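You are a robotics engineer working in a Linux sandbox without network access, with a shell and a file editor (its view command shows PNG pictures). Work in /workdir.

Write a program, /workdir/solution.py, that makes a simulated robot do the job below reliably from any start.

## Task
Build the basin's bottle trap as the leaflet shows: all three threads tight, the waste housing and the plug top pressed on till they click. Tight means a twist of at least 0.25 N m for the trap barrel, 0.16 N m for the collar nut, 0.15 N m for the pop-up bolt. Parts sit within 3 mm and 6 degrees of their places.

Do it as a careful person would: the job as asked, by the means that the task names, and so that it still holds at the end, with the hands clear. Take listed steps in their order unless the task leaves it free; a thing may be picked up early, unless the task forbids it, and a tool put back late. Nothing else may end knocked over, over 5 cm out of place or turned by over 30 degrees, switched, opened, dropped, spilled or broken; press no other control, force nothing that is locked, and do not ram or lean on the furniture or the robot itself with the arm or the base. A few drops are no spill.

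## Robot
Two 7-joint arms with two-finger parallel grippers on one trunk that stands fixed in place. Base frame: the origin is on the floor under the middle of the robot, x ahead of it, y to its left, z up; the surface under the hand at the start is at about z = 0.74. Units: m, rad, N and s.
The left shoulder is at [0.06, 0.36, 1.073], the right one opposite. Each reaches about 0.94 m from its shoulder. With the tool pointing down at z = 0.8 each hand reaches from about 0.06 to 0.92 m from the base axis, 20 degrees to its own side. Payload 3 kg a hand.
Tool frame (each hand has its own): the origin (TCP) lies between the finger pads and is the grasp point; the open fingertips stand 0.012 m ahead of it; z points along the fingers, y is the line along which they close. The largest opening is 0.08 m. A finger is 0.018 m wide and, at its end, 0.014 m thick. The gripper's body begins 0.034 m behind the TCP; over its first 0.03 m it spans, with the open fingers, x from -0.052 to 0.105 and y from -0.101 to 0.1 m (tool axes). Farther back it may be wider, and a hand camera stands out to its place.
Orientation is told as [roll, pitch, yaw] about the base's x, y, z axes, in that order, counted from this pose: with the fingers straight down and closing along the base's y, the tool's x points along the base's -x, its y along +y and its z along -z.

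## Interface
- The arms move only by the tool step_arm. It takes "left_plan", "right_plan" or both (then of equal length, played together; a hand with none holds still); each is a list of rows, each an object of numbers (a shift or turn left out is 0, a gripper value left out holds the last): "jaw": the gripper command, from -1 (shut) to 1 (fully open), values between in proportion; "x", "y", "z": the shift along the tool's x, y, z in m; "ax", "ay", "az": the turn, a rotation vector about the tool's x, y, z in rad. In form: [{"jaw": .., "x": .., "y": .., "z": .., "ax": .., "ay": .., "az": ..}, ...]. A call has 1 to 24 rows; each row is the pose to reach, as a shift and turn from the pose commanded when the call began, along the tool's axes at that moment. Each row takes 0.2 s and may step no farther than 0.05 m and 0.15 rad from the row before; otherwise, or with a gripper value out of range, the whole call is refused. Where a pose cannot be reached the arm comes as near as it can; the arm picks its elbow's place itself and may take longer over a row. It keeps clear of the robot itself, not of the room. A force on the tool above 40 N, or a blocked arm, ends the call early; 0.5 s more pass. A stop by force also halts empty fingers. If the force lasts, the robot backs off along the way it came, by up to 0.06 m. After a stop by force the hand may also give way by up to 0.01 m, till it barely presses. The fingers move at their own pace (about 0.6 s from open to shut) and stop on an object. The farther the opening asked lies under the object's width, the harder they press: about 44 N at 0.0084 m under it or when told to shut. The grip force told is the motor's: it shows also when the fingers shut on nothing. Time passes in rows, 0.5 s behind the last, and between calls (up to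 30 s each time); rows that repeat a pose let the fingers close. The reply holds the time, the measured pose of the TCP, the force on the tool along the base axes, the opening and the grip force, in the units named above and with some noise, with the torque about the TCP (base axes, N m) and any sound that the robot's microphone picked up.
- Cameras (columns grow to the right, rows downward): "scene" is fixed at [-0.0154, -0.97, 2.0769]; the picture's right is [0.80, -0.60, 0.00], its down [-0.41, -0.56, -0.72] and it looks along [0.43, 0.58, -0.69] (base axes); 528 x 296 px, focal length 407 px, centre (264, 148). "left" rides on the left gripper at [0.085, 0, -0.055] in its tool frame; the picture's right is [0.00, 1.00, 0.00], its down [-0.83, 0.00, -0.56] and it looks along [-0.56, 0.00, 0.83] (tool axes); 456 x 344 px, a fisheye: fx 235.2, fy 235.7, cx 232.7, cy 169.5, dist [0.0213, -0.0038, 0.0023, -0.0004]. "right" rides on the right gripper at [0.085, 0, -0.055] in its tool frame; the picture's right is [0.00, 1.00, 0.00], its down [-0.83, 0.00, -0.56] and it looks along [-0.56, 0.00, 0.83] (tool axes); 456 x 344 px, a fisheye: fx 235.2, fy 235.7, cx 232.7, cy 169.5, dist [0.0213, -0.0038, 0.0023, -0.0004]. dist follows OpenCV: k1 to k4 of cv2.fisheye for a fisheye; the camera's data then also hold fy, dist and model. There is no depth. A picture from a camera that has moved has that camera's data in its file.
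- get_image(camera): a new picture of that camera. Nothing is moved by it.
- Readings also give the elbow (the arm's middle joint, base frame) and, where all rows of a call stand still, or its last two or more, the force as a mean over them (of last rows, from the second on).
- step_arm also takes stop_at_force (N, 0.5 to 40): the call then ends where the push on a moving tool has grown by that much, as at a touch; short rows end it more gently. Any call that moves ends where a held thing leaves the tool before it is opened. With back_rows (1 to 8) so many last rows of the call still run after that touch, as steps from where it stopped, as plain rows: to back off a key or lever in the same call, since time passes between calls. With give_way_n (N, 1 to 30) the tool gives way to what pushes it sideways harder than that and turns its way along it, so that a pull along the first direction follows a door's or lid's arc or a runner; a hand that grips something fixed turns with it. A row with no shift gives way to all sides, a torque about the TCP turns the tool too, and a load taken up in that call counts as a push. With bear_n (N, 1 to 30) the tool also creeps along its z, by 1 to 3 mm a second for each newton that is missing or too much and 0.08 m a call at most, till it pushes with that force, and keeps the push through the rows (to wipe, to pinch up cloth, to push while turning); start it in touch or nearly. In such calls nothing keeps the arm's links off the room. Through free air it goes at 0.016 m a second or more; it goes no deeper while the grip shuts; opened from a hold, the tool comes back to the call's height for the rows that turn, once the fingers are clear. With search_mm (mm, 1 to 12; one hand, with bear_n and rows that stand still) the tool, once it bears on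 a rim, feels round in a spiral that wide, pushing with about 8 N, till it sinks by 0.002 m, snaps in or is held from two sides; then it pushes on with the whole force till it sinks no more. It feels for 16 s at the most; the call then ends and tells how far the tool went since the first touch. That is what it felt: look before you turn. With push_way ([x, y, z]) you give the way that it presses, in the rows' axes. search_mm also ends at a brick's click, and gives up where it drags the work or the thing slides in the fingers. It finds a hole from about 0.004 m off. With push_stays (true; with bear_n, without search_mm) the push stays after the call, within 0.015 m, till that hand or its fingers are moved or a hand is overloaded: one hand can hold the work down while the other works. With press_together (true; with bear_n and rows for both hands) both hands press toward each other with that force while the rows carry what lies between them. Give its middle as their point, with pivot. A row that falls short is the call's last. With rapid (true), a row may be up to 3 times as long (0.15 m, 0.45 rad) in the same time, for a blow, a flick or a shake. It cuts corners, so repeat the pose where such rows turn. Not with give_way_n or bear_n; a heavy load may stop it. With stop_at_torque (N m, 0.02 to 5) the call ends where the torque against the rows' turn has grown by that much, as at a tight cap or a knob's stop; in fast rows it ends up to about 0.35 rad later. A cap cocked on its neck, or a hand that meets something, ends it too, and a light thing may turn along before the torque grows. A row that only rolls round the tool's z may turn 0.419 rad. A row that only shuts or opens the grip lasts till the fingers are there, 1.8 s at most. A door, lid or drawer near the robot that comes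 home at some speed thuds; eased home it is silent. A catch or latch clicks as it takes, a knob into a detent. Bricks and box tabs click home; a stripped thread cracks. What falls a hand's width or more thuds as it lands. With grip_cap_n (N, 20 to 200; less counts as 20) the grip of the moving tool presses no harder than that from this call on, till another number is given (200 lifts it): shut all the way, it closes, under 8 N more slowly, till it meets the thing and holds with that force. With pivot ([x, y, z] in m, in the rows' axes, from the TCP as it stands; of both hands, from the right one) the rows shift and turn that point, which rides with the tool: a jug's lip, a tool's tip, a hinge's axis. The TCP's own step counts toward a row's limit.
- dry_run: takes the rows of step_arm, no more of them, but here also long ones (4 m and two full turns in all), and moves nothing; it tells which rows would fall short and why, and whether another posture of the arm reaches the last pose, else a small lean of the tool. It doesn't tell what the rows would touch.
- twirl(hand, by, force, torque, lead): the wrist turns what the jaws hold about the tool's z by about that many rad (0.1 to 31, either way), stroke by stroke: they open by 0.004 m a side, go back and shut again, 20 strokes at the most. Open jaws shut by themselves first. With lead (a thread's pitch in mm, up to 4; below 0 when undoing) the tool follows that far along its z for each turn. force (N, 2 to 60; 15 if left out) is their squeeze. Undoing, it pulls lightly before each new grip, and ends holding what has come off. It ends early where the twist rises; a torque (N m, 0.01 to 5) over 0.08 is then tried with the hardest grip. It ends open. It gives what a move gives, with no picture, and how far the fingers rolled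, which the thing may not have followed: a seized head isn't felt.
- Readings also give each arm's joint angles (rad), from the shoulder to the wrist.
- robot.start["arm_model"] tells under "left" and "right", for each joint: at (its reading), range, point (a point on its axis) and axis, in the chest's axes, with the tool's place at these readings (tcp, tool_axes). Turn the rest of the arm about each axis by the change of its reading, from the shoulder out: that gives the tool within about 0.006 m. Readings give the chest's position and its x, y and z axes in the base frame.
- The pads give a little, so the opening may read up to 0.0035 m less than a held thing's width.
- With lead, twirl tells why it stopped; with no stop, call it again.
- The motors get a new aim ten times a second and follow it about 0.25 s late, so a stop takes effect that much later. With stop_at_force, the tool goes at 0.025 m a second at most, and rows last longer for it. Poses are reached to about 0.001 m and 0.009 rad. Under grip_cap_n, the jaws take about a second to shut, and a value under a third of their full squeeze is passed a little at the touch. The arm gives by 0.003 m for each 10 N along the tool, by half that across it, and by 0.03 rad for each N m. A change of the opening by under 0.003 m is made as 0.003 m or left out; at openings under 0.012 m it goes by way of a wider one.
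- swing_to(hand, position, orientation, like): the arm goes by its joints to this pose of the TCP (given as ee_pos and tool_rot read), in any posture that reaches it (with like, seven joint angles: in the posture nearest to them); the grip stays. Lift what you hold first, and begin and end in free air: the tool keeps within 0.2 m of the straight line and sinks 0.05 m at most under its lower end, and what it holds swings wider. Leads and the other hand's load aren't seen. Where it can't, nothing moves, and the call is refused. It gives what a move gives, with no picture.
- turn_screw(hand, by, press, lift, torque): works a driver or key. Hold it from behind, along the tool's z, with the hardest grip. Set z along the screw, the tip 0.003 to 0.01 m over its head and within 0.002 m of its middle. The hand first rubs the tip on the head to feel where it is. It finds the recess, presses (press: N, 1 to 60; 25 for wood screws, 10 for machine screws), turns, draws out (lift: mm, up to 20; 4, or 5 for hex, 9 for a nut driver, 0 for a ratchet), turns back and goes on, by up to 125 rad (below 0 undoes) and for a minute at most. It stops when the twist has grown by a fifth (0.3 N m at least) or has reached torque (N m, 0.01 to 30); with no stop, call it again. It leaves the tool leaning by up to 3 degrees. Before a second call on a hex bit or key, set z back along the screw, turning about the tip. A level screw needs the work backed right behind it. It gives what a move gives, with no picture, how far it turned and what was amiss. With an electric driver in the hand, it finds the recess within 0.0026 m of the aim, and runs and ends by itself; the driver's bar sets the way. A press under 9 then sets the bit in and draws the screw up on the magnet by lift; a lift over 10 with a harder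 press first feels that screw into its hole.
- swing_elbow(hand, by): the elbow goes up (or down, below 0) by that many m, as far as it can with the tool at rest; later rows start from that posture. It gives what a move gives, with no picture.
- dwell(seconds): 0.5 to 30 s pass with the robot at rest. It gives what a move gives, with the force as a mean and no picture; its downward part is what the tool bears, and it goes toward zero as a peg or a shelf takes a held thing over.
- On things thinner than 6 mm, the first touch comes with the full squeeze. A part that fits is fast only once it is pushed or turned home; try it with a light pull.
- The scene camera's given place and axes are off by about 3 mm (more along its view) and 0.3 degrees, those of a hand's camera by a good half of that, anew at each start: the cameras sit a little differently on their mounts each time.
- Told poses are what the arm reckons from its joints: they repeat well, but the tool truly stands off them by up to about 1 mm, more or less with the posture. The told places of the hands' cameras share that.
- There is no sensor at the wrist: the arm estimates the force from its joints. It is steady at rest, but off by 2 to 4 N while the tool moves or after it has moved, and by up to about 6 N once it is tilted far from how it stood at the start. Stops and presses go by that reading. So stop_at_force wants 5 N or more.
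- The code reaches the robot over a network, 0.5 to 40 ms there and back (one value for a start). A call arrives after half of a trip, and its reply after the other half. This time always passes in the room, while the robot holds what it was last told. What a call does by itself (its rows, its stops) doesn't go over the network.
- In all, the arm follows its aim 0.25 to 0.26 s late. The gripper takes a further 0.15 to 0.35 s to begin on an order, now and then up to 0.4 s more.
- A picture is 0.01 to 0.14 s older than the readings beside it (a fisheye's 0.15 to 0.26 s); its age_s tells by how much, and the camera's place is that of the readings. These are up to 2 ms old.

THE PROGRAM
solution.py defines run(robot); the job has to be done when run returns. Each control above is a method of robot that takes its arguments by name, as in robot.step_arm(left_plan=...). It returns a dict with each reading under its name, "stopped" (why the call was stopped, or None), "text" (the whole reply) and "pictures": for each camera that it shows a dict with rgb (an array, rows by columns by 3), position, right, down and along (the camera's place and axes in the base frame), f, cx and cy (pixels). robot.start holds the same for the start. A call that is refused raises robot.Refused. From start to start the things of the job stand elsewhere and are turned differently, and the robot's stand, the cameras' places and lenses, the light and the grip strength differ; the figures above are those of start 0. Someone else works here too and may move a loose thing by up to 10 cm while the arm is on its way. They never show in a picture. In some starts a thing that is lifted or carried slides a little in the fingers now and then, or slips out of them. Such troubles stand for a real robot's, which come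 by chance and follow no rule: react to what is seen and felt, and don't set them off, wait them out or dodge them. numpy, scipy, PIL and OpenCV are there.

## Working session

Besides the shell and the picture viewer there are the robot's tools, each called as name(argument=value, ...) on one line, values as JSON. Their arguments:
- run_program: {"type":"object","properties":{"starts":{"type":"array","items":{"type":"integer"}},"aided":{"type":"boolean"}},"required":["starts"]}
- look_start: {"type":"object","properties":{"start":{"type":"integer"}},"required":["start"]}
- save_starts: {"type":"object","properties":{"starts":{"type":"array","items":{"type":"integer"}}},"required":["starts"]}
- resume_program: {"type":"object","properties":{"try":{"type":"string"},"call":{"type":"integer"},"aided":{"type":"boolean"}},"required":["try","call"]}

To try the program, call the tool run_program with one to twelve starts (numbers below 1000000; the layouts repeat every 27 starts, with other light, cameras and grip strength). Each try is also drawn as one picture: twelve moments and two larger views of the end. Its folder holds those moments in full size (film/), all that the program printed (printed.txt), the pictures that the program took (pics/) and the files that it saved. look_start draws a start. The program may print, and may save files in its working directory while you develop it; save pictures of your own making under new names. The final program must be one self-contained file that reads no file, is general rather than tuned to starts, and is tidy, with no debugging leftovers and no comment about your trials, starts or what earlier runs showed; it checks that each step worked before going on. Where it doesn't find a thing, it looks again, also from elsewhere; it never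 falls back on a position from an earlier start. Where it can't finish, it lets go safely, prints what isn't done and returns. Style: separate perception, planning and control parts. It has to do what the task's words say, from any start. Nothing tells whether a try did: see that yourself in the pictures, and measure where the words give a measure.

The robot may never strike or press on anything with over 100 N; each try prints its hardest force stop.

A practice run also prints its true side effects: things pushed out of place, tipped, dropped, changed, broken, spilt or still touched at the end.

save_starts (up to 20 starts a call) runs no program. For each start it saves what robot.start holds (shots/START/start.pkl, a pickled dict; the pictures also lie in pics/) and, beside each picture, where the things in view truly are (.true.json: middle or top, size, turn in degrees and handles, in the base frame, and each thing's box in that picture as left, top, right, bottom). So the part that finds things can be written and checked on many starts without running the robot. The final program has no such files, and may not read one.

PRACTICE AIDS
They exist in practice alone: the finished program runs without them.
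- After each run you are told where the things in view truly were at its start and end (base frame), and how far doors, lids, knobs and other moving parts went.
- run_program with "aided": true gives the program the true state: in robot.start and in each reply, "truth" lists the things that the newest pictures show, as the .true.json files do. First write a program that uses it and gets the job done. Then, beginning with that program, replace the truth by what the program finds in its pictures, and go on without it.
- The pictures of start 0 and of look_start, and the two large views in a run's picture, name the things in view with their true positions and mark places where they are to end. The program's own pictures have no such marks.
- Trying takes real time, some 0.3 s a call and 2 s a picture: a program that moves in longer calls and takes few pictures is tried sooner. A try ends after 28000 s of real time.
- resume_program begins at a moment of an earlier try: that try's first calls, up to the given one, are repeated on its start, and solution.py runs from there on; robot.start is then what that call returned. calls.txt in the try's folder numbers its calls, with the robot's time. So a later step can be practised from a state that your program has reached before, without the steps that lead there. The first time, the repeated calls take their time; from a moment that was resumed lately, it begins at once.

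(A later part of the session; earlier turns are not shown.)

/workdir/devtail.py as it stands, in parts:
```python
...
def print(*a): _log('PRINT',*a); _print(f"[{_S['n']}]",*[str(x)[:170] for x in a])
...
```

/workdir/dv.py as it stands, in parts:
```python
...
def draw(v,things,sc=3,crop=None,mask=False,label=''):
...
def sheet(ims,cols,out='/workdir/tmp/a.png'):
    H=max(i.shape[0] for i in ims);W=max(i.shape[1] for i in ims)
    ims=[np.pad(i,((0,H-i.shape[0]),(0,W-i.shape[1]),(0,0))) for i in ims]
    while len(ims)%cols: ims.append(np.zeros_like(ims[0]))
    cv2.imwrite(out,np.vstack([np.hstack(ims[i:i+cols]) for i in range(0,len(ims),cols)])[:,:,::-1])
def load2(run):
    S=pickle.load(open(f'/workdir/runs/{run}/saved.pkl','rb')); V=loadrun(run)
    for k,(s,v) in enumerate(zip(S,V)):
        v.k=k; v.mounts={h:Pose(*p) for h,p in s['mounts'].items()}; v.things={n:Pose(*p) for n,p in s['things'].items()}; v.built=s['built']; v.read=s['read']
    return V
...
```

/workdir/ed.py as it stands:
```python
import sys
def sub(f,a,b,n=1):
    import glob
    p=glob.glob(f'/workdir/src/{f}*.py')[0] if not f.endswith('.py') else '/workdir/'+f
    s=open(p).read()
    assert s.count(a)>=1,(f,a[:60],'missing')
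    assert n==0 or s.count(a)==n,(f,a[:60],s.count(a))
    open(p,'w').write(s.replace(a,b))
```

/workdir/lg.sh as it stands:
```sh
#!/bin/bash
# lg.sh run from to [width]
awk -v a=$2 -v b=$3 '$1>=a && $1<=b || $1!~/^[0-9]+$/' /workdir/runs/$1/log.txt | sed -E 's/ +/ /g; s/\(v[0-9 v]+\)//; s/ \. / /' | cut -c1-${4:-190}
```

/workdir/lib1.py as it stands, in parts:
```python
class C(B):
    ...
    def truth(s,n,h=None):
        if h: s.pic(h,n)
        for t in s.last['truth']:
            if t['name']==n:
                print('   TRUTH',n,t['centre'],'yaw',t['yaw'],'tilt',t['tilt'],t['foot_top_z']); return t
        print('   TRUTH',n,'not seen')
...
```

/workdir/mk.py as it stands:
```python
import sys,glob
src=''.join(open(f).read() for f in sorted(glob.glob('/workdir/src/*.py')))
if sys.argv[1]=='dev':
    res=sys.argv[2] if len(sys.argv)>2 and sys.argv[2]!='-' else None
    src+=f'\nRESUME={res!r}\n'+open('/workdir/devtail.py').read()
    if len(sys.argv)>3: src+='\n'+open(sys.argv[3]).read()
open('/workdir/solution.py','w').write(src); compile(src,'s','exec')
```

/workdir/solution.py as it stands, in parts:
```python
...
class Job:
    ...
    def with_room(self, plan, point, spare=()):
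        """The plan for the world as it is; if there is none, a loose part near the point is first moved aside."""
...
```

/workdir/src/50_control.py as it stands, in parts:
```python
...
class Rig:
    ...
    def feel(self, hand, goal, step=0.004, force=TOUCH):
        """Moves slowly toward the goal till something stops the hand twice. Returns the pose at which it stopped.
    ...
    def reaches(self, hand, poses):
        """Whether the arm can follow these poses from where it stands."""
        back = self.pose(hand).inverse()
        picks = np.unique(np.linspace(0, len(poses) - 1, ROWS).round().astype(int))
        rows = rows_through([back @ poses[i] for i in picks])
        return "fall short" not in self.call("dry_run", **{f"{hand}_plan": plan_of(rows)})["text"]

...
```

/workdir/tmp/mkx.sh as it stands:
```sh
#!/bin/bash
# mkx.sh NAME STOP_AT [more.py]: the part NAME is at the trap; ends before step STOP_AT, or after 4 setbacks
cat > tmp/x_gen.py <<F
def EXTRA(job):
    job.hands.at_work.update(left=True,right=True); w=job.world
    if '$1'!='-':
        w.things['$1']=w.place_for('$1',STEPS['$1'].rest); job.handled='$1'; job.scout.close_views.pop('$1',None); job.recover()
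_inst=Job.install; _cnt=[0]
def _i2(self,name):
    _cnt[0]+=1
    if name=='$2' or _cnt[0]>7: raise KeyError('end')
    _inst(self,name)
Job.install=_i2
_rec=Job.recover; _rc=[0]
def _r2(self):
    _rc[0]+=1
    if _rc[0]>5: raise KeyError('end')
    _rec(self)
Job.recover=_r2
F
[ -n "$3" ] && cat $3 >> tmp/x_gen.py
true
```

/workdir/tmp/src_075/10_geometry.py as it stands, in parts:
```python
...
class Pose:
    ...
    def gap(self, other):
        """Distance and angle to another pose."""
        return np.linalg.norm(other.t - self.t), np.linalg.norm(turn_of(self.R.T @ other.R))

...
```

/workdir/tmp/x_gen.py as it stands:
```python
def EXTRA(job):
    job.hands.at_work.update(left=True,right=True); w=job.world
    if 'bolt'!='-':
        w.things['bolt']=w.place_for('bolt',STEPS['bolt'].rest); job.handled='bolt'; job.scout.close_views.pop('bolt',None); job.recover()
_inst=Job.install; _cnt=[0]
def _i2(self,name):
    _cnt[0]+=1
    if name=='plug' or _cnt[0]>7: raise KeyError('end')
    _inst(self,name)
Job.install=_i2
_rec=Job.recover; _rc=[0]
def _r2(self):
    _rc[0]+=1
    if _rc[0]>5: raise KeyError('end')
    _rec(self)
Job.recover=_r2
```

```bash
cd /workdir; python - <<'E'
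import sys; sys.path.insert(0,'/workdir')
from ed import sub
sub('50','''        return bool(way) and all(rig.feel(hand, goal, 0.008).gap(goal)[0] < 0.005 for goal in way)
''','''        return (bool(way) and rig.reaches(hand, way)
                and all(rig.feel(hand, goal, 0.008).gap(goal)[0] < 0.005 for goal in way))
''')
E
./lg.sh 075_start528 398 470 200 | grep -v '_leave\|swing\|travel\|look_at' | head -40; grep -n "force on the tool passed" -B3 -A2 runs/071_start474/log.txt | sed -E 's/ +/ /g' | cut -c1-220; sed -n 396,401p runs/075_start528/calls.txt
cat > tmp/b8.py <<'E'
import sys; sys.path.insert(0,"/workdir")
from dv import *
V=load2('075_start528'); vs=[v for v in V if 390<int(v.name)<408]
sheet([draw(v,{'washer':v.truth['washer']} if 'washer' in v.truth else {},1,label=v.name) for v in vs],2)
for v in vs: print(v.name,v.raw.get('washer',{}).get('centre'),v.read[v.hand+'_joint angles'])
E
python tmp/b8.py
```

```text
 398 691 STOPPED stopped in row 1 (left hand): the force on the tool passed its limit at 40 N (the readings are from after the stop); the commanded pose is now the measured one
 398 691 PRINT While fitting the washer: stopped in row 1 (left hand): the force on the tool passed its limit at 40 N (the readings are from after the stop); the commanded pose is now the measured one
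 398 691 recover
 398 691 let_go left 0.0124 0.04
 400 694 relocate washer <881.5 222.3 747.9 t0.0 x-0>
 400 694 find washer <881.5 222.3 747.9 t0.0 x-0>
 408 704 search washer  [0.7515, 0.0923] [1.0115, 0.3523] -> (0.828 <881.4 223.1 747.1 t1.2 x0>) mid[0.8813, 0.2232, 0.7505] TRUTH [0.88, 0.223, 0.751] t0 y-133.0 
 408 704 ===== washer real2336 cpu348
 408 704 inspect washer
 414 712 refit washer <881.3 223.2 747.9 t0.0 x0>  -> (0.7603 <880.9 223.1 748.0 t0.0 x0>) mid[0.8809, 0.2231, 0.7514] TRUTH [0.88, 0.223, 0.751] t0 y-133.0 
 414 712 to_trap washer -> Carry(2.4 left G<-5.2 16.4 15.4 t165.0 x15>w0.0048) 
 418 721 refit washer <880.9 223.1 748.0 t0.0 x0>  -> (0.7446 <881.2 223.2 747.9 t0.0 x-0>) mid[0.8812, 0.2232, 0.7513] TRUTH [0.88, 0.223, 0.751] t0 y-133.0 
 421 723 refit washer <881.2 223.2 747.9 t0.0 x-0>  -> (0.7731 <881.1 223.3 747.9 t0.0 x-0>) mid[0.8811, 0.2233, 0.7513] TRUTH [0.88, 0.223, 0.751] t0 y-133.0 
 421 723 take left washer G<-5.2 16.4 15.4 t165.0 x15>w0.0048
 424 728 feel left <875.9 239.7 763.3 t165.0 x15> -> <876.1 239.9 763.6 t164.9 x15> at<876.1 239.9 763.6 t164.9 x15> F[2.7, -1.3, -0.1] 
 426 731 grip left 0.0048 20 -> None w0.004 f22.1 
 428 733 fit_held washer <-3.2 17.2 15.1 t165.0 x16>  -> (0.6548 <-2.9 17.3 15.3 t164.1 x16>) d[0.0004, 0.0001, 0.0002] a0.015 mid[0.8815, 0.223, 0.7811] TRUTH [0.882, 0.223, 0.782] t1 y-131.0 
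 428 733 hold_as left <-2.9 17.3 15.3 t164.1 x16>
 428 733 put_on left washer [24]
 434 741 fit_held washer <-2.9 17.3 15.3 t164.1 x16>  -> (0.5093 <-2.9 17.7 15.1 t163.7 x16>) d[-0.0, 0.0004, -0.0002] a0.009 mid[0.7906, -0.0308, 0.9329] TRUTH [0.79, -0.031, 0.933] t4 y-149.0 
 434 741 fit_slid washer <-2.9 17.3 15.3 t164.1 x16>  -> (0.6421 <-4.4 18.8 15.7 t157.9 x18>) d[-0.0015, 0.0015, 0.0003] a0.128 mid[0.7896, -0.0317, 0.9319] TRUTH [0.79, -0.031, 0.933] t4 y-149.0 
 434 741 hold_as left <-2.9 17.7 15.1 t163.7 x16>
 434 741 fit_slid washer <-2.9 17.3 15.3 t164.1 x16>  -> (0.6421 <-4.4 18.8 15.7 t157.9 x18>) d[-0.0015, 0.0015, 0.0003] a0.128 mid[0.7896, -0.0317, 0.9319] TRUTH [0.79, -0.031, 0.933] t4 y-149.0 
 435 741 TEXT right hand would fall short: row 11, 12, 13, 14 (row 11: the arm would meet the other arm; short by 0.017 m and 0.035 rad; no clear posture reaches the last pose from here; it does with 
 436 741 TEXT right hand would fall short: row 10, 11, 12, 13, 14, 15, 16, 17 (row 10: the arm would meet the other arm; short by 0.015 m and 0.035 rad; no clear posture reaches the last pose from her
 437 741 TEXT right hand would fall short: row 12, 13, 14, 15, 16, 17, 18, 19, 20, 21 (row 12: the arm would meet the other arm; short by 0.026 m and 0.052 rad; no clear posture reaches the last pose 
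 438 741 TEXT right hand would fall short: row 13, 14, 15, 16, 17, 18, 19, 20, 21, 22, 23 (row 13: the arm would meet the other arm; short by 0.038 m and 0.087 rad; no clear posture reaches the last p
 439 741 TEXT right hand would fall short: row 13, 14, 15, 16, 17, 18, 19, 20, 21, 22, 23, 24 (row 13: the arm would meet the other arm; short by 0.043 m and 0.087 rad; no clear posture reaches the la
 440 741 TEXT right hand would fall short: row 13, 14, 15, 16, 17, 18, 19, 20, 21, 22, 23, 24 (row 13: the arm would meet the other arm; short by 0.004 m and 0.0 rad; no clear posture reaches the last
 441 741 TEXT right hand would fall short: row 11, 12, 13, 14, 15, 16, 17, 18 (row 11: the arm would meet the other arm; short by 0.025 m and 0.052 rad; no clear posture reaches the last pose from her
 442 741 TEXT right hand would fall short: row 13, 14, 15, 16, 17, 18, 19, 20 (row 13: the arm would meet the other arm; short by 0.027 m and 0.07 rad; no clear posture reaches the last pose from here
 443 741 TEXT right hand would fall short: row 14, 15, 16, 17, 18, 19, 20, 21 (row 14: the arm would meet the other arm; short by 0.029 m and 0.07 rad; no clear posture reaches the last pose from here
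 444 741 TEXT right hand would fall short: row 14, 15, 16, 17, 18, 19, 20, 21, 22, 23, 24 (row 14: the arm would meet the other arm; short by 0.009 m and 0.017 rad; no clear posture reaches the last p
 444 741 PRINT No view from there: the right hand has no free way
 444 741 fit_slid washer <-2.9 17.3 15.3 t164.1 x16>  -> (0.6421 <-4.4 18.8 15.7 t157.9 x18>) d[-0.0015, 0.0015, 0.0003] a0.128 mid[0.7896, -0.0317, 0.9319] TRUTH [0.79, -0.031, 0.933] t4 y-149.0 
 444 741 fit_held washer <-2.9 17.3 15.3 t164.1 x16>  -> (0.5093 <-2.9 17.7 15.1 t163.7 x16>) d[-0.0, 0.0004, -0.0002] a0.009 mid[0.7906, -0.0308, 0.9329] TRUTH [0.79, -0.031, 0.933] t4 y-149.0 
 444 741 aim_at tube  ((washer <790.3 -31.3 929.4 t0.3 x31>) (washer <790.6 -30.8 929.5 t0.5 x-15>)) -> True <790.6 -30.8 809.9 t0.1 x0>TRUTH [0.789, -0.031, 0.859] t0 y-179.0 
 444 741 hook_over left <789.0 -13.1 922.0 t163.7 x-0> <790.5 -30.7 906.7 t0.0 x-15>
 446 745 feel left <789.4 -17.4 938.3 t161.7 x-3> -> <789.4 -17.2 939.6 t161.9 x-3> at<789.4 -17.2 939.6 t161.9 x-3> F[1.5, -1.1, -0.4] 
 449 748 feel left <789.4 -17.4 928.3 t161.7 x-3> 0.003 -> <789.8 -17.6 928.2 t162.0 x-3> at<789.8 -17.6 928.2 t162.0 x-3> F[2.3, -1.1, -0.4] 
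272- 348 601 refit washer <881.9 223.1 747.9 t0.0 x-0> (v56 v57) . -> (0.7713 <881.9 223.1 748.0 t0.0 x-0>) mid[0.8819, 0.2231, 0.7514] TRUTH [0.881, 0.222, 0.751] t0 y-136.0 
273- 348 601 take left washer G<-9.3 -14.5 15.4 t165.0 x150>w0.0048
274- 350 606 feel left <872.6 208.6 763.4 t165.0 x150> -> <873.0 208.2 763.8 t164.7 x150> at<873.0 208.2 763.8 t164.7 x150> F[-1.5, 2.1, -1.2] 
275: 352 608 STOPPED stopped in row 1 (left hand): the force on the tool passed its limit at 40 N (the readings are from after the stop); the commanded pose is now the measured one
276: 352 608 PRINT While fitting the washer: stopped in row 1 (left hand): the force on the tool passed its limit at 40 N (the readings are from after the stop); the commanded pose is now the measured one
277- 352 608 recover
278- 352 608 let_go left 0.0113 0.04
396 687.0 s step_arm
397 689.7 s step_arm
398 691.2 s step_arm
399 692.6 s step_arm
400 694.4 s step_arm
401 696.1 s step_arm
391 [0.881, 0.222, 0.751] [0.035, 0.962, 0.183, 1.222, -0.068, 0.728, -0.358]
394 [0.881, 0.222, 0.751] [0.063, 1.098, 0.166, 1.1, -0.077, 0.705, -0.347]
404 [0.88, 0.223, 0.751] [0.113, 0.929, 0.079, 1.007, -0.065, 1.21, -0.077]
```

View /workdir/tmp/a.png

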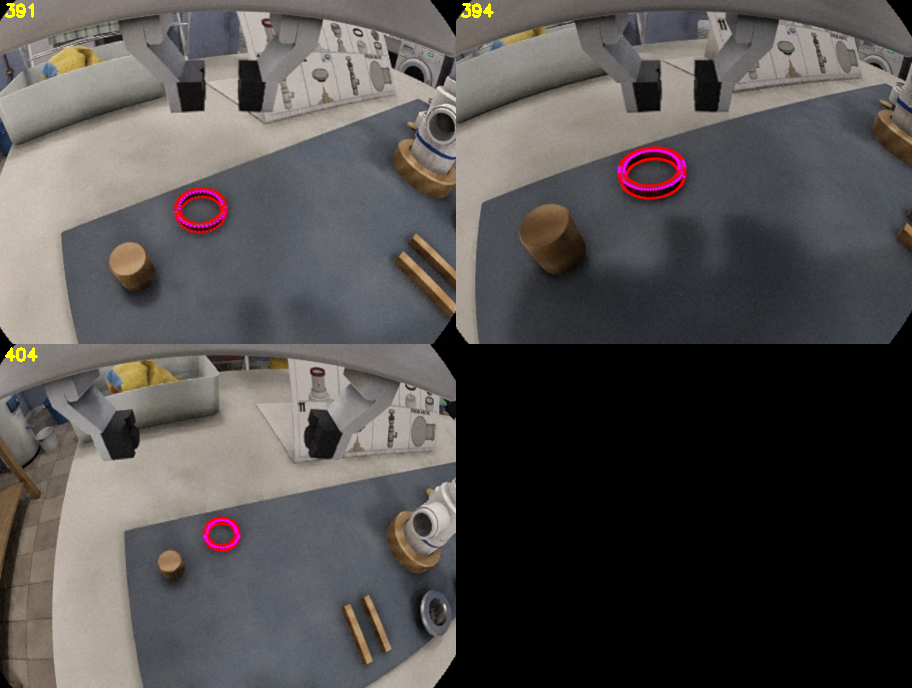

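```bash
cd /workdir; tmp/mkx.sh - housing; python mk.py dev /workdir/runs/075_start533/state355.pkl tmp/x_gen.py
```

```text
(no output)
```

resume_program(try="075_start533", call=355, aided=true)

```text
start 533: the program ran to its end; ended at 1013 s after 245 calls; force stops 0; side effects: none; picture: runs/076_start533/film.png
truly, at the start (base frame, m): hair sieve middle [0.758, 0.166, 0.777], turned 126.0 degrees; base seal middle [0.672, 0.105, 0.759], turned -90.0 degrees; dip tube middle [0.781, 0.096, 0.797], turned -118.0 degrees; tube washer middle [0.616, 0.054, 0.751], turned -79.0 degrees; waste gasket middle [0.672, -0.255, 0.76], turned -90.0 degrees; strainer flange middle [0.658, -0.166, 0.757], turned -106.0 degrees; trap barrel middle [0.617, 0.307, 0.771], turned -116.0 degrees; collar nut middle [0.637, -0.051, 0.758], turned 74.0 degrees; waste housing middle [0.767, -0.163, 0.769], turned -86.0 degrees; pop-up bolt middle [0.756, -0.336, 0.759], turned 34.0 degrees; plug top middle [0.758, -0.41, 0.755], turned -22.0 degrees; trap base middle [0.74, -0.03, 0.776], turned -90.0 degrees; grey draining board middle [0.74, -0.03, 0.755], turned -90.0 degrees
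truly, at the end (base frame, m): base seal middle [0.739, -0.029, 0.792], turned 106.0 degrees; dip tube middle [0.74, -0.03, 0.859], turned 128.0 degrees; waste gasket middle [0.672, -0.255, 0.76], turned -90.0 degrees; strainer flange middle [0.658, -0.166, 0.757], turned -106.0 degrees; trap barrel middle [0.733, -0.014, 0.831], turned 112.0 degrees; collar nut middle [0.74, -0.029, 0.867], turned -12.0 degrees; waste housing middle [0.767, -0.163, 0.769], turned -86.0 degrees; pop-up bolt middle [0.761, -0.333, 0.759], turned 34.0 degrees; plug top middle [0.758, -0.41, 0.755], turned -21.0 degrees; trap base middle [0.74, -0.029, 0.776], turned 82.0 degrees; grey draining board middle [0.74, -0.03, 0.755], turned -90.0 degrees; bottle trap leaflet middle [0.998, -0.197, 0.873], turned -87.0 degrees
[498] While fitting the nut: no hand has room there
[593] The nut is tight with a twist of 0.34 N m
Traceback (most recent call last):
  File "solution.py", line 2982, in run
    if name not in job.done: job.attempt(lambda:job.build_up_to(name),f'fitting the {name}')
                             ~~~~~~~~~~~^^^^^^^^^^^^^^^^^^^^^^^^^^^^^^^^^^^^^^^^^^^^^^^^^^^^
  File "solution.py", line 2449, in attempt
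    return action()
  File "solution.py", line 2982, in <lambda>
    if name not in job.done: job.attempt(lambda:job.build_up_to(name),f'fitting the {name}')
                                                ~~~~~~~~~~~~~~~^^^^^^
  File "solution.py", line 2439, in build_up_to
    self.install(name)
    ~~~~~~~~~~~~^^^^^^
  File "solution.py", line 2996, in _i2
    if name=='housing' or _cnt[0]>7: raise KeyError('end')
                                     ^^^^^^^^^^^^^^^^^^^^^
KeyError: 'end'
```

```bash
cd /workdir; ./lg.sh 076_start533 370 392 200 | head -24
```

```text
 371 607 grip right 0.05 200 -> None w0.0489 f47.8 
 373 609 fit_held nut <-9.9 0.0 23.3 t154.0 x-48>  -> (0.709 <-10.1 -0.6 23.5 t153.9 x-48>) d[-0.0003, -0.0006, 0.0003] a0.002 mid[0.6394, -0.0504, 0.7882] TRUTH [0.638, -0.051, 0.789] t0 y75.0 
 373 609 hold_as right <-10.1 -0.6 23.5 t153.9 x-48>
 373 609 put_on right nut [24]
 373 609 travel right <739.9 -30.5 955.5 t153.9 x1>
 375 616 feel right <623.1 -24.0 803.3 t154.0 x-45> 0.008 -> <622.9 -23.9 803.7 t154.0 x-45> at<622.9 -23.9 803.7 t154.0 x-45> F[-0.8, -1.6, 1.1] 
 376 622 feel right <623.1 -24.0 957.9 t154.0 x-45> 0.008 -> <623.3 -24.0 957.7 t154.0 x-45> at<623.3 -24.0 957.7 t154.0 x-45> F[0.3, -1.5, -1.8] 
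 379 625 travel right <739.9 -29.4 955.5 t153.9 x-45>
 382 627 fit_held nut <-10.1 -0.6 23.5 t153.9 x-48>  -> (0.6977 <-10.0 -0.8 23.8 t153.9 x-48>) d[0.0001, -0.0002, 0.0003] a0.001 mid[0.7415, -0.0299, 0.94] TRUTH [0.74, -0.031, 0.941] t0 y75.0 
 382 627 hold_as right <-10.0 -0.8 23.8 t153.9 x-48>
 382 627 fit_slid nut <-10.1 -0.6 23.5 t153.9 x-48>  -> (0.6972 <-9.9 -1.1 24.2 t154.0 x-48>) d[0.0002, -0.0005, 0.0006] a0.002 mid[0.7418, -0.0299, 0.9397] TRUTH [0.74, -0.031, 0.941] t0 y75.0 
 382 627 aim_at tube  ((nut <741.1 -29.7 929.8 t0.3 x46>) (nut <741.6 -29.9 929.5 t0.3 x0>)) -> True <742.2 -29.2 809.9 t0.1 x0>TRUTH [0.74, -0.03, 0.859] t0 y-147.0 
 382 627 lower right <740.7 -28.7 888.8 t153.9 x-45> 0.045 0.0025
 383 630 feel right <740.7 -28.7 936.8 t153.9 x-45> -> <740.7 -28.7 937.2 t154.2 x-45> at<740.7 -28.7 937.2 t154.2 x-45> F[-1.5, -0.5, 1.4] 
 386 637 feel right <740.7 -28.7 884.8 t153.9 x-45> 0.003 -> <740.8 -28.5 888.1 t153.9 x-45> at<740.7 -28.9 888.1 t153.9 x-45> F[-1.5, -1.6, 2.6] 
 386 637 sink right <740.7 -28.7 888.8 t153.9 x-45> 0.048 0.004 -> -0.0007062 
 386 637 let_go right 0.059
 389 640 look_at [0.7424, -0.0291, 0.884] 0.13 2 
 389 640 travel right <753.0 -35.3 936.8 t180.0 x150> 0.08
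 File "solution.py", line 2982, in run
 if name not in job.done: job.attempt(lambda:job.build_up_to(name),f'fitting the {name}')
 ~~~~~~~~~~~^^^^^^^^^^^^^^^^^^^^^^^^^^^^^^^^^^^^^^^^^^^^^^^^^^^^
 File "solution.py", line 2449, in attempt
 return action()
```

```bash
cd /workdir; ./lg.sh 076_start533 470 560 190 | grep -v '_leave\|swing\|travel\|look_at\|strains\| feel \|File\|~~' | head -40; sed -n '/# Screwing/,$p' src/60_job.py | head -130
```

```text
 474 782 fit_on_trap barrel  -> (0.5218 <740.6 -28.0 794.2 t0.5 x-163>) mid[0.7235, -0.033, 0.83] TRUTH [0.723, -0.034, 0.831] t0 y-165.0 cpu8
 474 782 fit_on_trap nut  -> (0.6384 <740.0 -28.3 857.3 t0.1 x-0>) mid[0.74, -0.0283, 0.8678] TRUTH [0.739, -0.03, 0.869] t0 y-62.0 
 474 782 outlet_turn nut -> 1.571 
 474 782 turn_part nut 1.571
 479 802 aim_at nut  -> True <739.6 -28.2 857.0 t0.1 x-0>TRUTH [0.739, -0.03, 0.869] t0 y-62.0 
 484 808 wind nut (0.4723 right <0.0 0.0 22.5 t180.0 x23> 4.32) 1.571
 485 810 grip right 0.05 30 -> None w0.0491 f28.1 
 486 811 push right 0.006 -> None z0.8790 F[-2.3, -2.6, 11.5] 
 488 814 push right -0.006 -> None z0.8786 F[-0.2, -0.7, 0.7] 
 498 827 fit_on_trap barrel  -> (0.5227 <740.9 -28.1 793.9 t0.6 x-164>) mid[0.7237, -0.033, 0.8297] TRUTH [0.723, -0.034, 0.831] t0 y-165.0 cpu7
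 498 827 fit_on_trap nut  -> (0.6182 <740.3 -28.2 856.6 t0.2 x-0>) mid[0.7403, -0.0282, 0.8671] TRUTH [0.739, -0.03, 0.868] t0 y-151.0 
 498 827 PRINT While fitting the nut: no hand has room there
 498 827 recover
 498 827 ===== nut real1055 cpu44
 498 827 tighten nut
 498 827 outlet_turn nut -> 1.571 
 498 827 turn_part nut 1.571
 503 847 aim_at nut  -> True <740.1 -28.3 857.0 t0.0 x-0>TRUTH [0.739, -0.03, 0.868] t0 y-151.0 
 506 852 wind nut (0.4723 right <0.0 0.0 22.5 t180.0 x23> 4.32) 1.571
 507 853 grip right 0.05 30 -> None w0.0491 f26.4 
 508 854 push right 0.006 -> None z0.8797 F[-1.1, -1.5, 11.1] 
 510 857 push right -0.006 -> None z0.8792 F[-0.6, -1.8, 0.2] 
 520 868 fit_on_trap barrel  -> (0.5177 <741.5 -28.3 792.0 t0.9 x-166>) mid[0.7241, -0.0322, 0.8278] TRUTH [0.723, -0.034, 0.831] t0 y-166.0 cpu7
 520 868 fit_on_trap nut  -> (0.6053 <740.3 -27.6 856.3 t0.2 x-0>) mid[0.7403, -0.0277, 0.8668] TRUTH [0.74, -0.03, 0.868] t0 y120.0 
 520 868 outlet_turn nut -> 1.571 
 520 868 turn_part nut 1.571
 525 888 aim_at nut  -> True <741.1 -27.4 857.0 t0.2 x-0>TRUTH [0.74, -0.03, 0.868] t0 y120.0 
 529 893 wind nut (0.4723 right <0.0 0.0 22.5 t180.0 x23> 4.32) 1.571
 530 894 grip right 0.05 30 -> None w0.0489 f27.8 
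 531 896 push right 0.006 -> None z0.8794 F[-2.2, -1.6, 11.0] 
 533 899 push right -0.006 -> None z0.8789 F[-1.0, -1.4, 1.9] 
 543 910 fit_on_trap barrel  -> (0.5284 <741.0 -28.3 794.3 t0.3 x160>) mid[0.7245, -0.0224, 0.8303] TRUTH [0.724, -0.023, 0.831] t0 y158.0 cpu7
 543 910 fit_on_trap nut  -> (0.5706 <740.6 -28.1 855.8 t0.4 x-0>) mid[0.7406, -0.0282, 0.8663] TRUTH [0.74, -0.03, 0.867] t0 y34.0 
 543 910 outlet_turn nut -> 0.7854 
 543 910 turn_part nut 0.7854
 548 929 aim_at nut  -> True <741.0 -28.1 857.0 t0.3 x-0>TRUTH [0.74, -0.03, 0.867] t0 y34.0 
 552 934 wind nut (0.4723 right <0.0 0.0 22.5 t180.0 x23> 4.32) 0.7854
 553 936 grip right 0.05 30 -> None w0.0486 f28.7 
 554 937 push right 0.006 -> None z0.8791 F[-0.9, -2.0, 10.1] 
 556 939 push right -0.006 -> None z0.8794 F[0.8, -1.9, 2.7] 
    # Screwing

    def hover_for(self, name, sweep, alone=True):
        """Brings a hand over a part on the trap, ready to turn it. Returns as much of the sweep as it reaches."""
        self.handled, hands = name, self.hands
        hover = hands.stroke_start(name, sweep).shifted(HOVER * Z)
        hands.travel(sweep.hand, hover, HOLDS[name][0] + 0.012, self.world.built, alone)
        self.scout.aim_at(name, [self.rig.look(sweep.hand)])
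        tool, axis = hands.stroke_start(name, sweep), self.world.stood_up(name).t
        with hands.trying(sweep.hand, tool):
            for angle in np.arange(sweep.angle, 0.3, -0.4):
                if self.rig.reaches(sweep.hand, [tool.turned(-a * Z, axis) for a in np.linspace(0, angle + 0.15, 16)]):
                    return sweep._replace(angle=angle)
            raise Setback(f"the {sweep.hand} hand cannot turn the {name}")

    def reach_round(self, name):
        """Brings the hand that suits best down round a part on the trap. Returns its sweep."""
        sweeps = [sweep for sweep in (self.planner.sweep(self.world, hand, name) for hand in HANDS) if sweep]
        if not sweeps:
            raise Setback(f"no hand can turn the {name}")
        sweep = self.hover_for(name, min(sweeps, key=lambda s: s.cost + 0.5 * (not self.hands.at_work[s.hand])))
        self.hands.come_round(name, sweep)
        return sweep

    def turn_part(self, name, angle):
        """Turns a threaded part clockwise, then looks how high it stands and where the outlet points."""
        rig, world, sweep = self.rig, self.world, self.reach_round(name)
        self.hands.wind(name, sweep, angle)
        self.hands.rise_from(name, sweep.hand)
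        top = world.things["barrel"].t + 0.09 * Z
        views = self.scout.look_at(top, 0.18, 3, [rig.look(sweep.hand)], pitches=(0, 18))
        if name != "barrel":
            self.scout.track_outlet(views)
        self.check_on_trap(name, views)
        if world.proud(name) < STEPS[name].rest - STEPS[name].seat - 0.003:
            self.fastened.add(name)

    def run_down(self, name):
        """Turns a part down its thread till it stands on its seat."""
        for _ in range(3):
            if self.world.proud(name) < 0.0017:
                return
            self.turn_part(name, 2 * np.pi * (self.world.proud(name) / THREADS[name].pitch + 0.3))
        raise Setback(f"the {name} does not go down its thread")

    def tighten(self, name):
        """Turns the outlet to where it suits, holds the trap with one hand and twists the part with the other."""
        world, planner, thread = self.world, self.planner, THREADS[name]
        for _ in range(3):
            angle = self.with_room(lambda world: planner.outlet_turn(world, name), world.board.t)
            if angle == 0:
                break
            self.turn_part(name, angle)
        counter = self.with_room(lambda world: planner.counter(world, name), world.board.t)
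        side = upright(world.things[thread.counter]) @ counter.grasp.tool
        self.hands.travel(counter.hand, side.backed(SIDE_HOVER).shifted(counter.lift * Z), counter.grasp.opening,
                          world.built)
        sweep = self.hover_for(name, counter.sweep, alone=False)
        self.hands.come_round(name, sweep)
        try:
            self.lift_trap(name, sweep.hand, counter.lift)
            self.hold_trap(name, counter)
            twist = self.hands.twist(name, sweep)
        finally:
            self.release_trap(name, sweep.hand, counter)
        if twist < TWIST_MARGIN * thread.twist:
            raise Setback(f"the {name} took a twist of only {twist:.2f} N m")
        print(f"The {name} is tight with a twist of {twist:.2f} N m")
        self.fastened.add(name)
        self.check_fastened(name, [self.rig.look(sweep.hand)])

    def straighten(self, name):
        """Sets the trap upright by its topmost part if it has stuck leaning in the holder."""
        rig, world, foot = self.rig, self.world, self.world.board.t
        world.change_trap(lambda pose: upright(pose).shifted((foot - pose.t) * (1, 1, 0)))
        lean = fit_lean(self.scout.look_at_trap(name, 3), world)
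        if np.linalg.norm(lean) < 0.03:
            return
        standing = dict(world.things)
        world.change_trap(lambda pose: pose.turned(lean, foot))
        try:
            hand = self.reach_round(name).hand
            rig.grip(hand, HOLDS[name][0])
            rig.feel(hand, rig.pose(hand).shifted(standing[name].t - world.stood_up(name).t), 0.003, 2 * TOUCH)
            rig.push(hand, 0.006)
            rig.push(hand, -0.006)
            self.hands.rise_from(name, hand)
        finally:
            world.things.update(standing)

    def lift_trap(self, name, hand, lift):
        """Lifts the trap out of the holder by this part, where the other hand has to hold the base."""
        if lift:
            self.rig.grip(hand, HOLDS[name][0])
            self.world.change_trap(lambda pose: pose.shifted(lift * Z))
            self.rig.move(hand, self.rig.pose(hand).shifted(lift * Z), 0.012)

    def hold_trap(self, name, counter):
        """Grips the trap from the side."""
        world, held = self.world, THREADS[name].counter
        self.scout.aim_at(held, [self.rig.look(counter.hand)])
        tool = upright(world.things[held]) @ counter.grasp.tool
        self.hands.close_in(counter.hand, tool, counter.grasp)

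    def release_trap(self, name, hand, counter):
        """Takes the side hand away, sets the trap back into the holder if it was lifted, and lets go of it."""
        rig, hands, world = self.rig, self.hands, self.world
        if rig.pose(counter.hand).axis[2] > -0.5:
            hands.let_go(counter.hand, counter.grasp.opening, SIDE_HOVER)
        lift = world.things["base"].t[2] - BOARD_Z
        if lift > 0.02:
            world.change_trap(lambda pose: pose.shifted(-lift * Z))
            if rig.holds(hand, HOLDS[name][0]):
                rig.grip(hand, HOLDS[name][0])
                hands.lower(hand, rig.pose(hand).shifted(-lift * Z), STEPS["base"].entry, STEPS["base"].slack)
        hands.rise_from(name, hand)

    def finish(self):
        """Frees the hands, takes them off the board and tells what is left undone."""
        for _ in range(3):
            try:
                self.free_hands()
                self.hands.park_both()
                break
            except Setback as setback:
                print(f"While clearing the hands: {setback}")
        left = [name for name in STEPS if name not in self.done]
        print(f"Not done: {', '.join(left)}" if left else "The trap is built")
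```

```bash
cd /workdir; python - <<'E'
import sys; sys.path.insert(0,'/workdir')
from ed import sub
sub('60','''        for _ in range(3):
            angle = self.with_room(''','''        for _ in range(5):
            angle = self.with_room(''')
E
awk 'length>120' src/*.py; python tmp/unused.py; python mk.py final; rm -rf tmp/src_077; cp -r src tmp/src_077; cp solution.py tmp/solution_077.py; wc -l solution.py; grep -n "open(\|pickle\|truth\|TRUTH\|#.*\(start [0-9]\|trial\|run \)" solution.py | head; head -32 solution.py; tail -14 solution.py
```

```text
once: ['__matmul__', '__call__']
attr never read: set()
edges {'eye', 'stride'}
hides {'eye'}
undefined: set()
2878 solution.py
"""Builds a basin's bottle trap from its loose parts with two arms.

Perception fits solids of revolution to the edges in the hand cameras' pictures.
Planning picks grasps and hand poses that the arms reach and that touch nothing.
Control moves the arms, guards every contact and works the threads.
The job goes through the leaflet's steps and checks each before the next.
"""
import copy
import time
from collections import namedtuple
from contextlib import contextmanager
from functools import partial
from itertools import chain, islice, pairwise, product
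from operator import itemgetter

import cv2
import numpy as np
from scipy.spatial.transform import Rotation

# ======================================================================
# Geometry
# ======================================================================

X, Y, Z = np.eye(3)
HANDS = ("left", "right")
TABLE_Z = 0.740
BOARD_Z = TABLE_Z + 0.008
BOARD_HALF = np.array([0.1275, 0.37])
PAD_CENTRE, PAD_HALF = 0.003, 0.009
SPINS = np.linspace(0, 2 * np.pi, 24, endpoint=False)


                break
            except Setback as setback:
                print(f"While clearing the hands: {setback}")
        left = [name for name in STEPS if name not in self.done]
        print(f"Not done: {', '.join(left)}" if left else "The trap is built")


def run(robot):
    job = Job(robot)
    try:
        job.build()
    except Exception as trouble:
        print(f"Stopping: {trouble}")
    job.finish()
```

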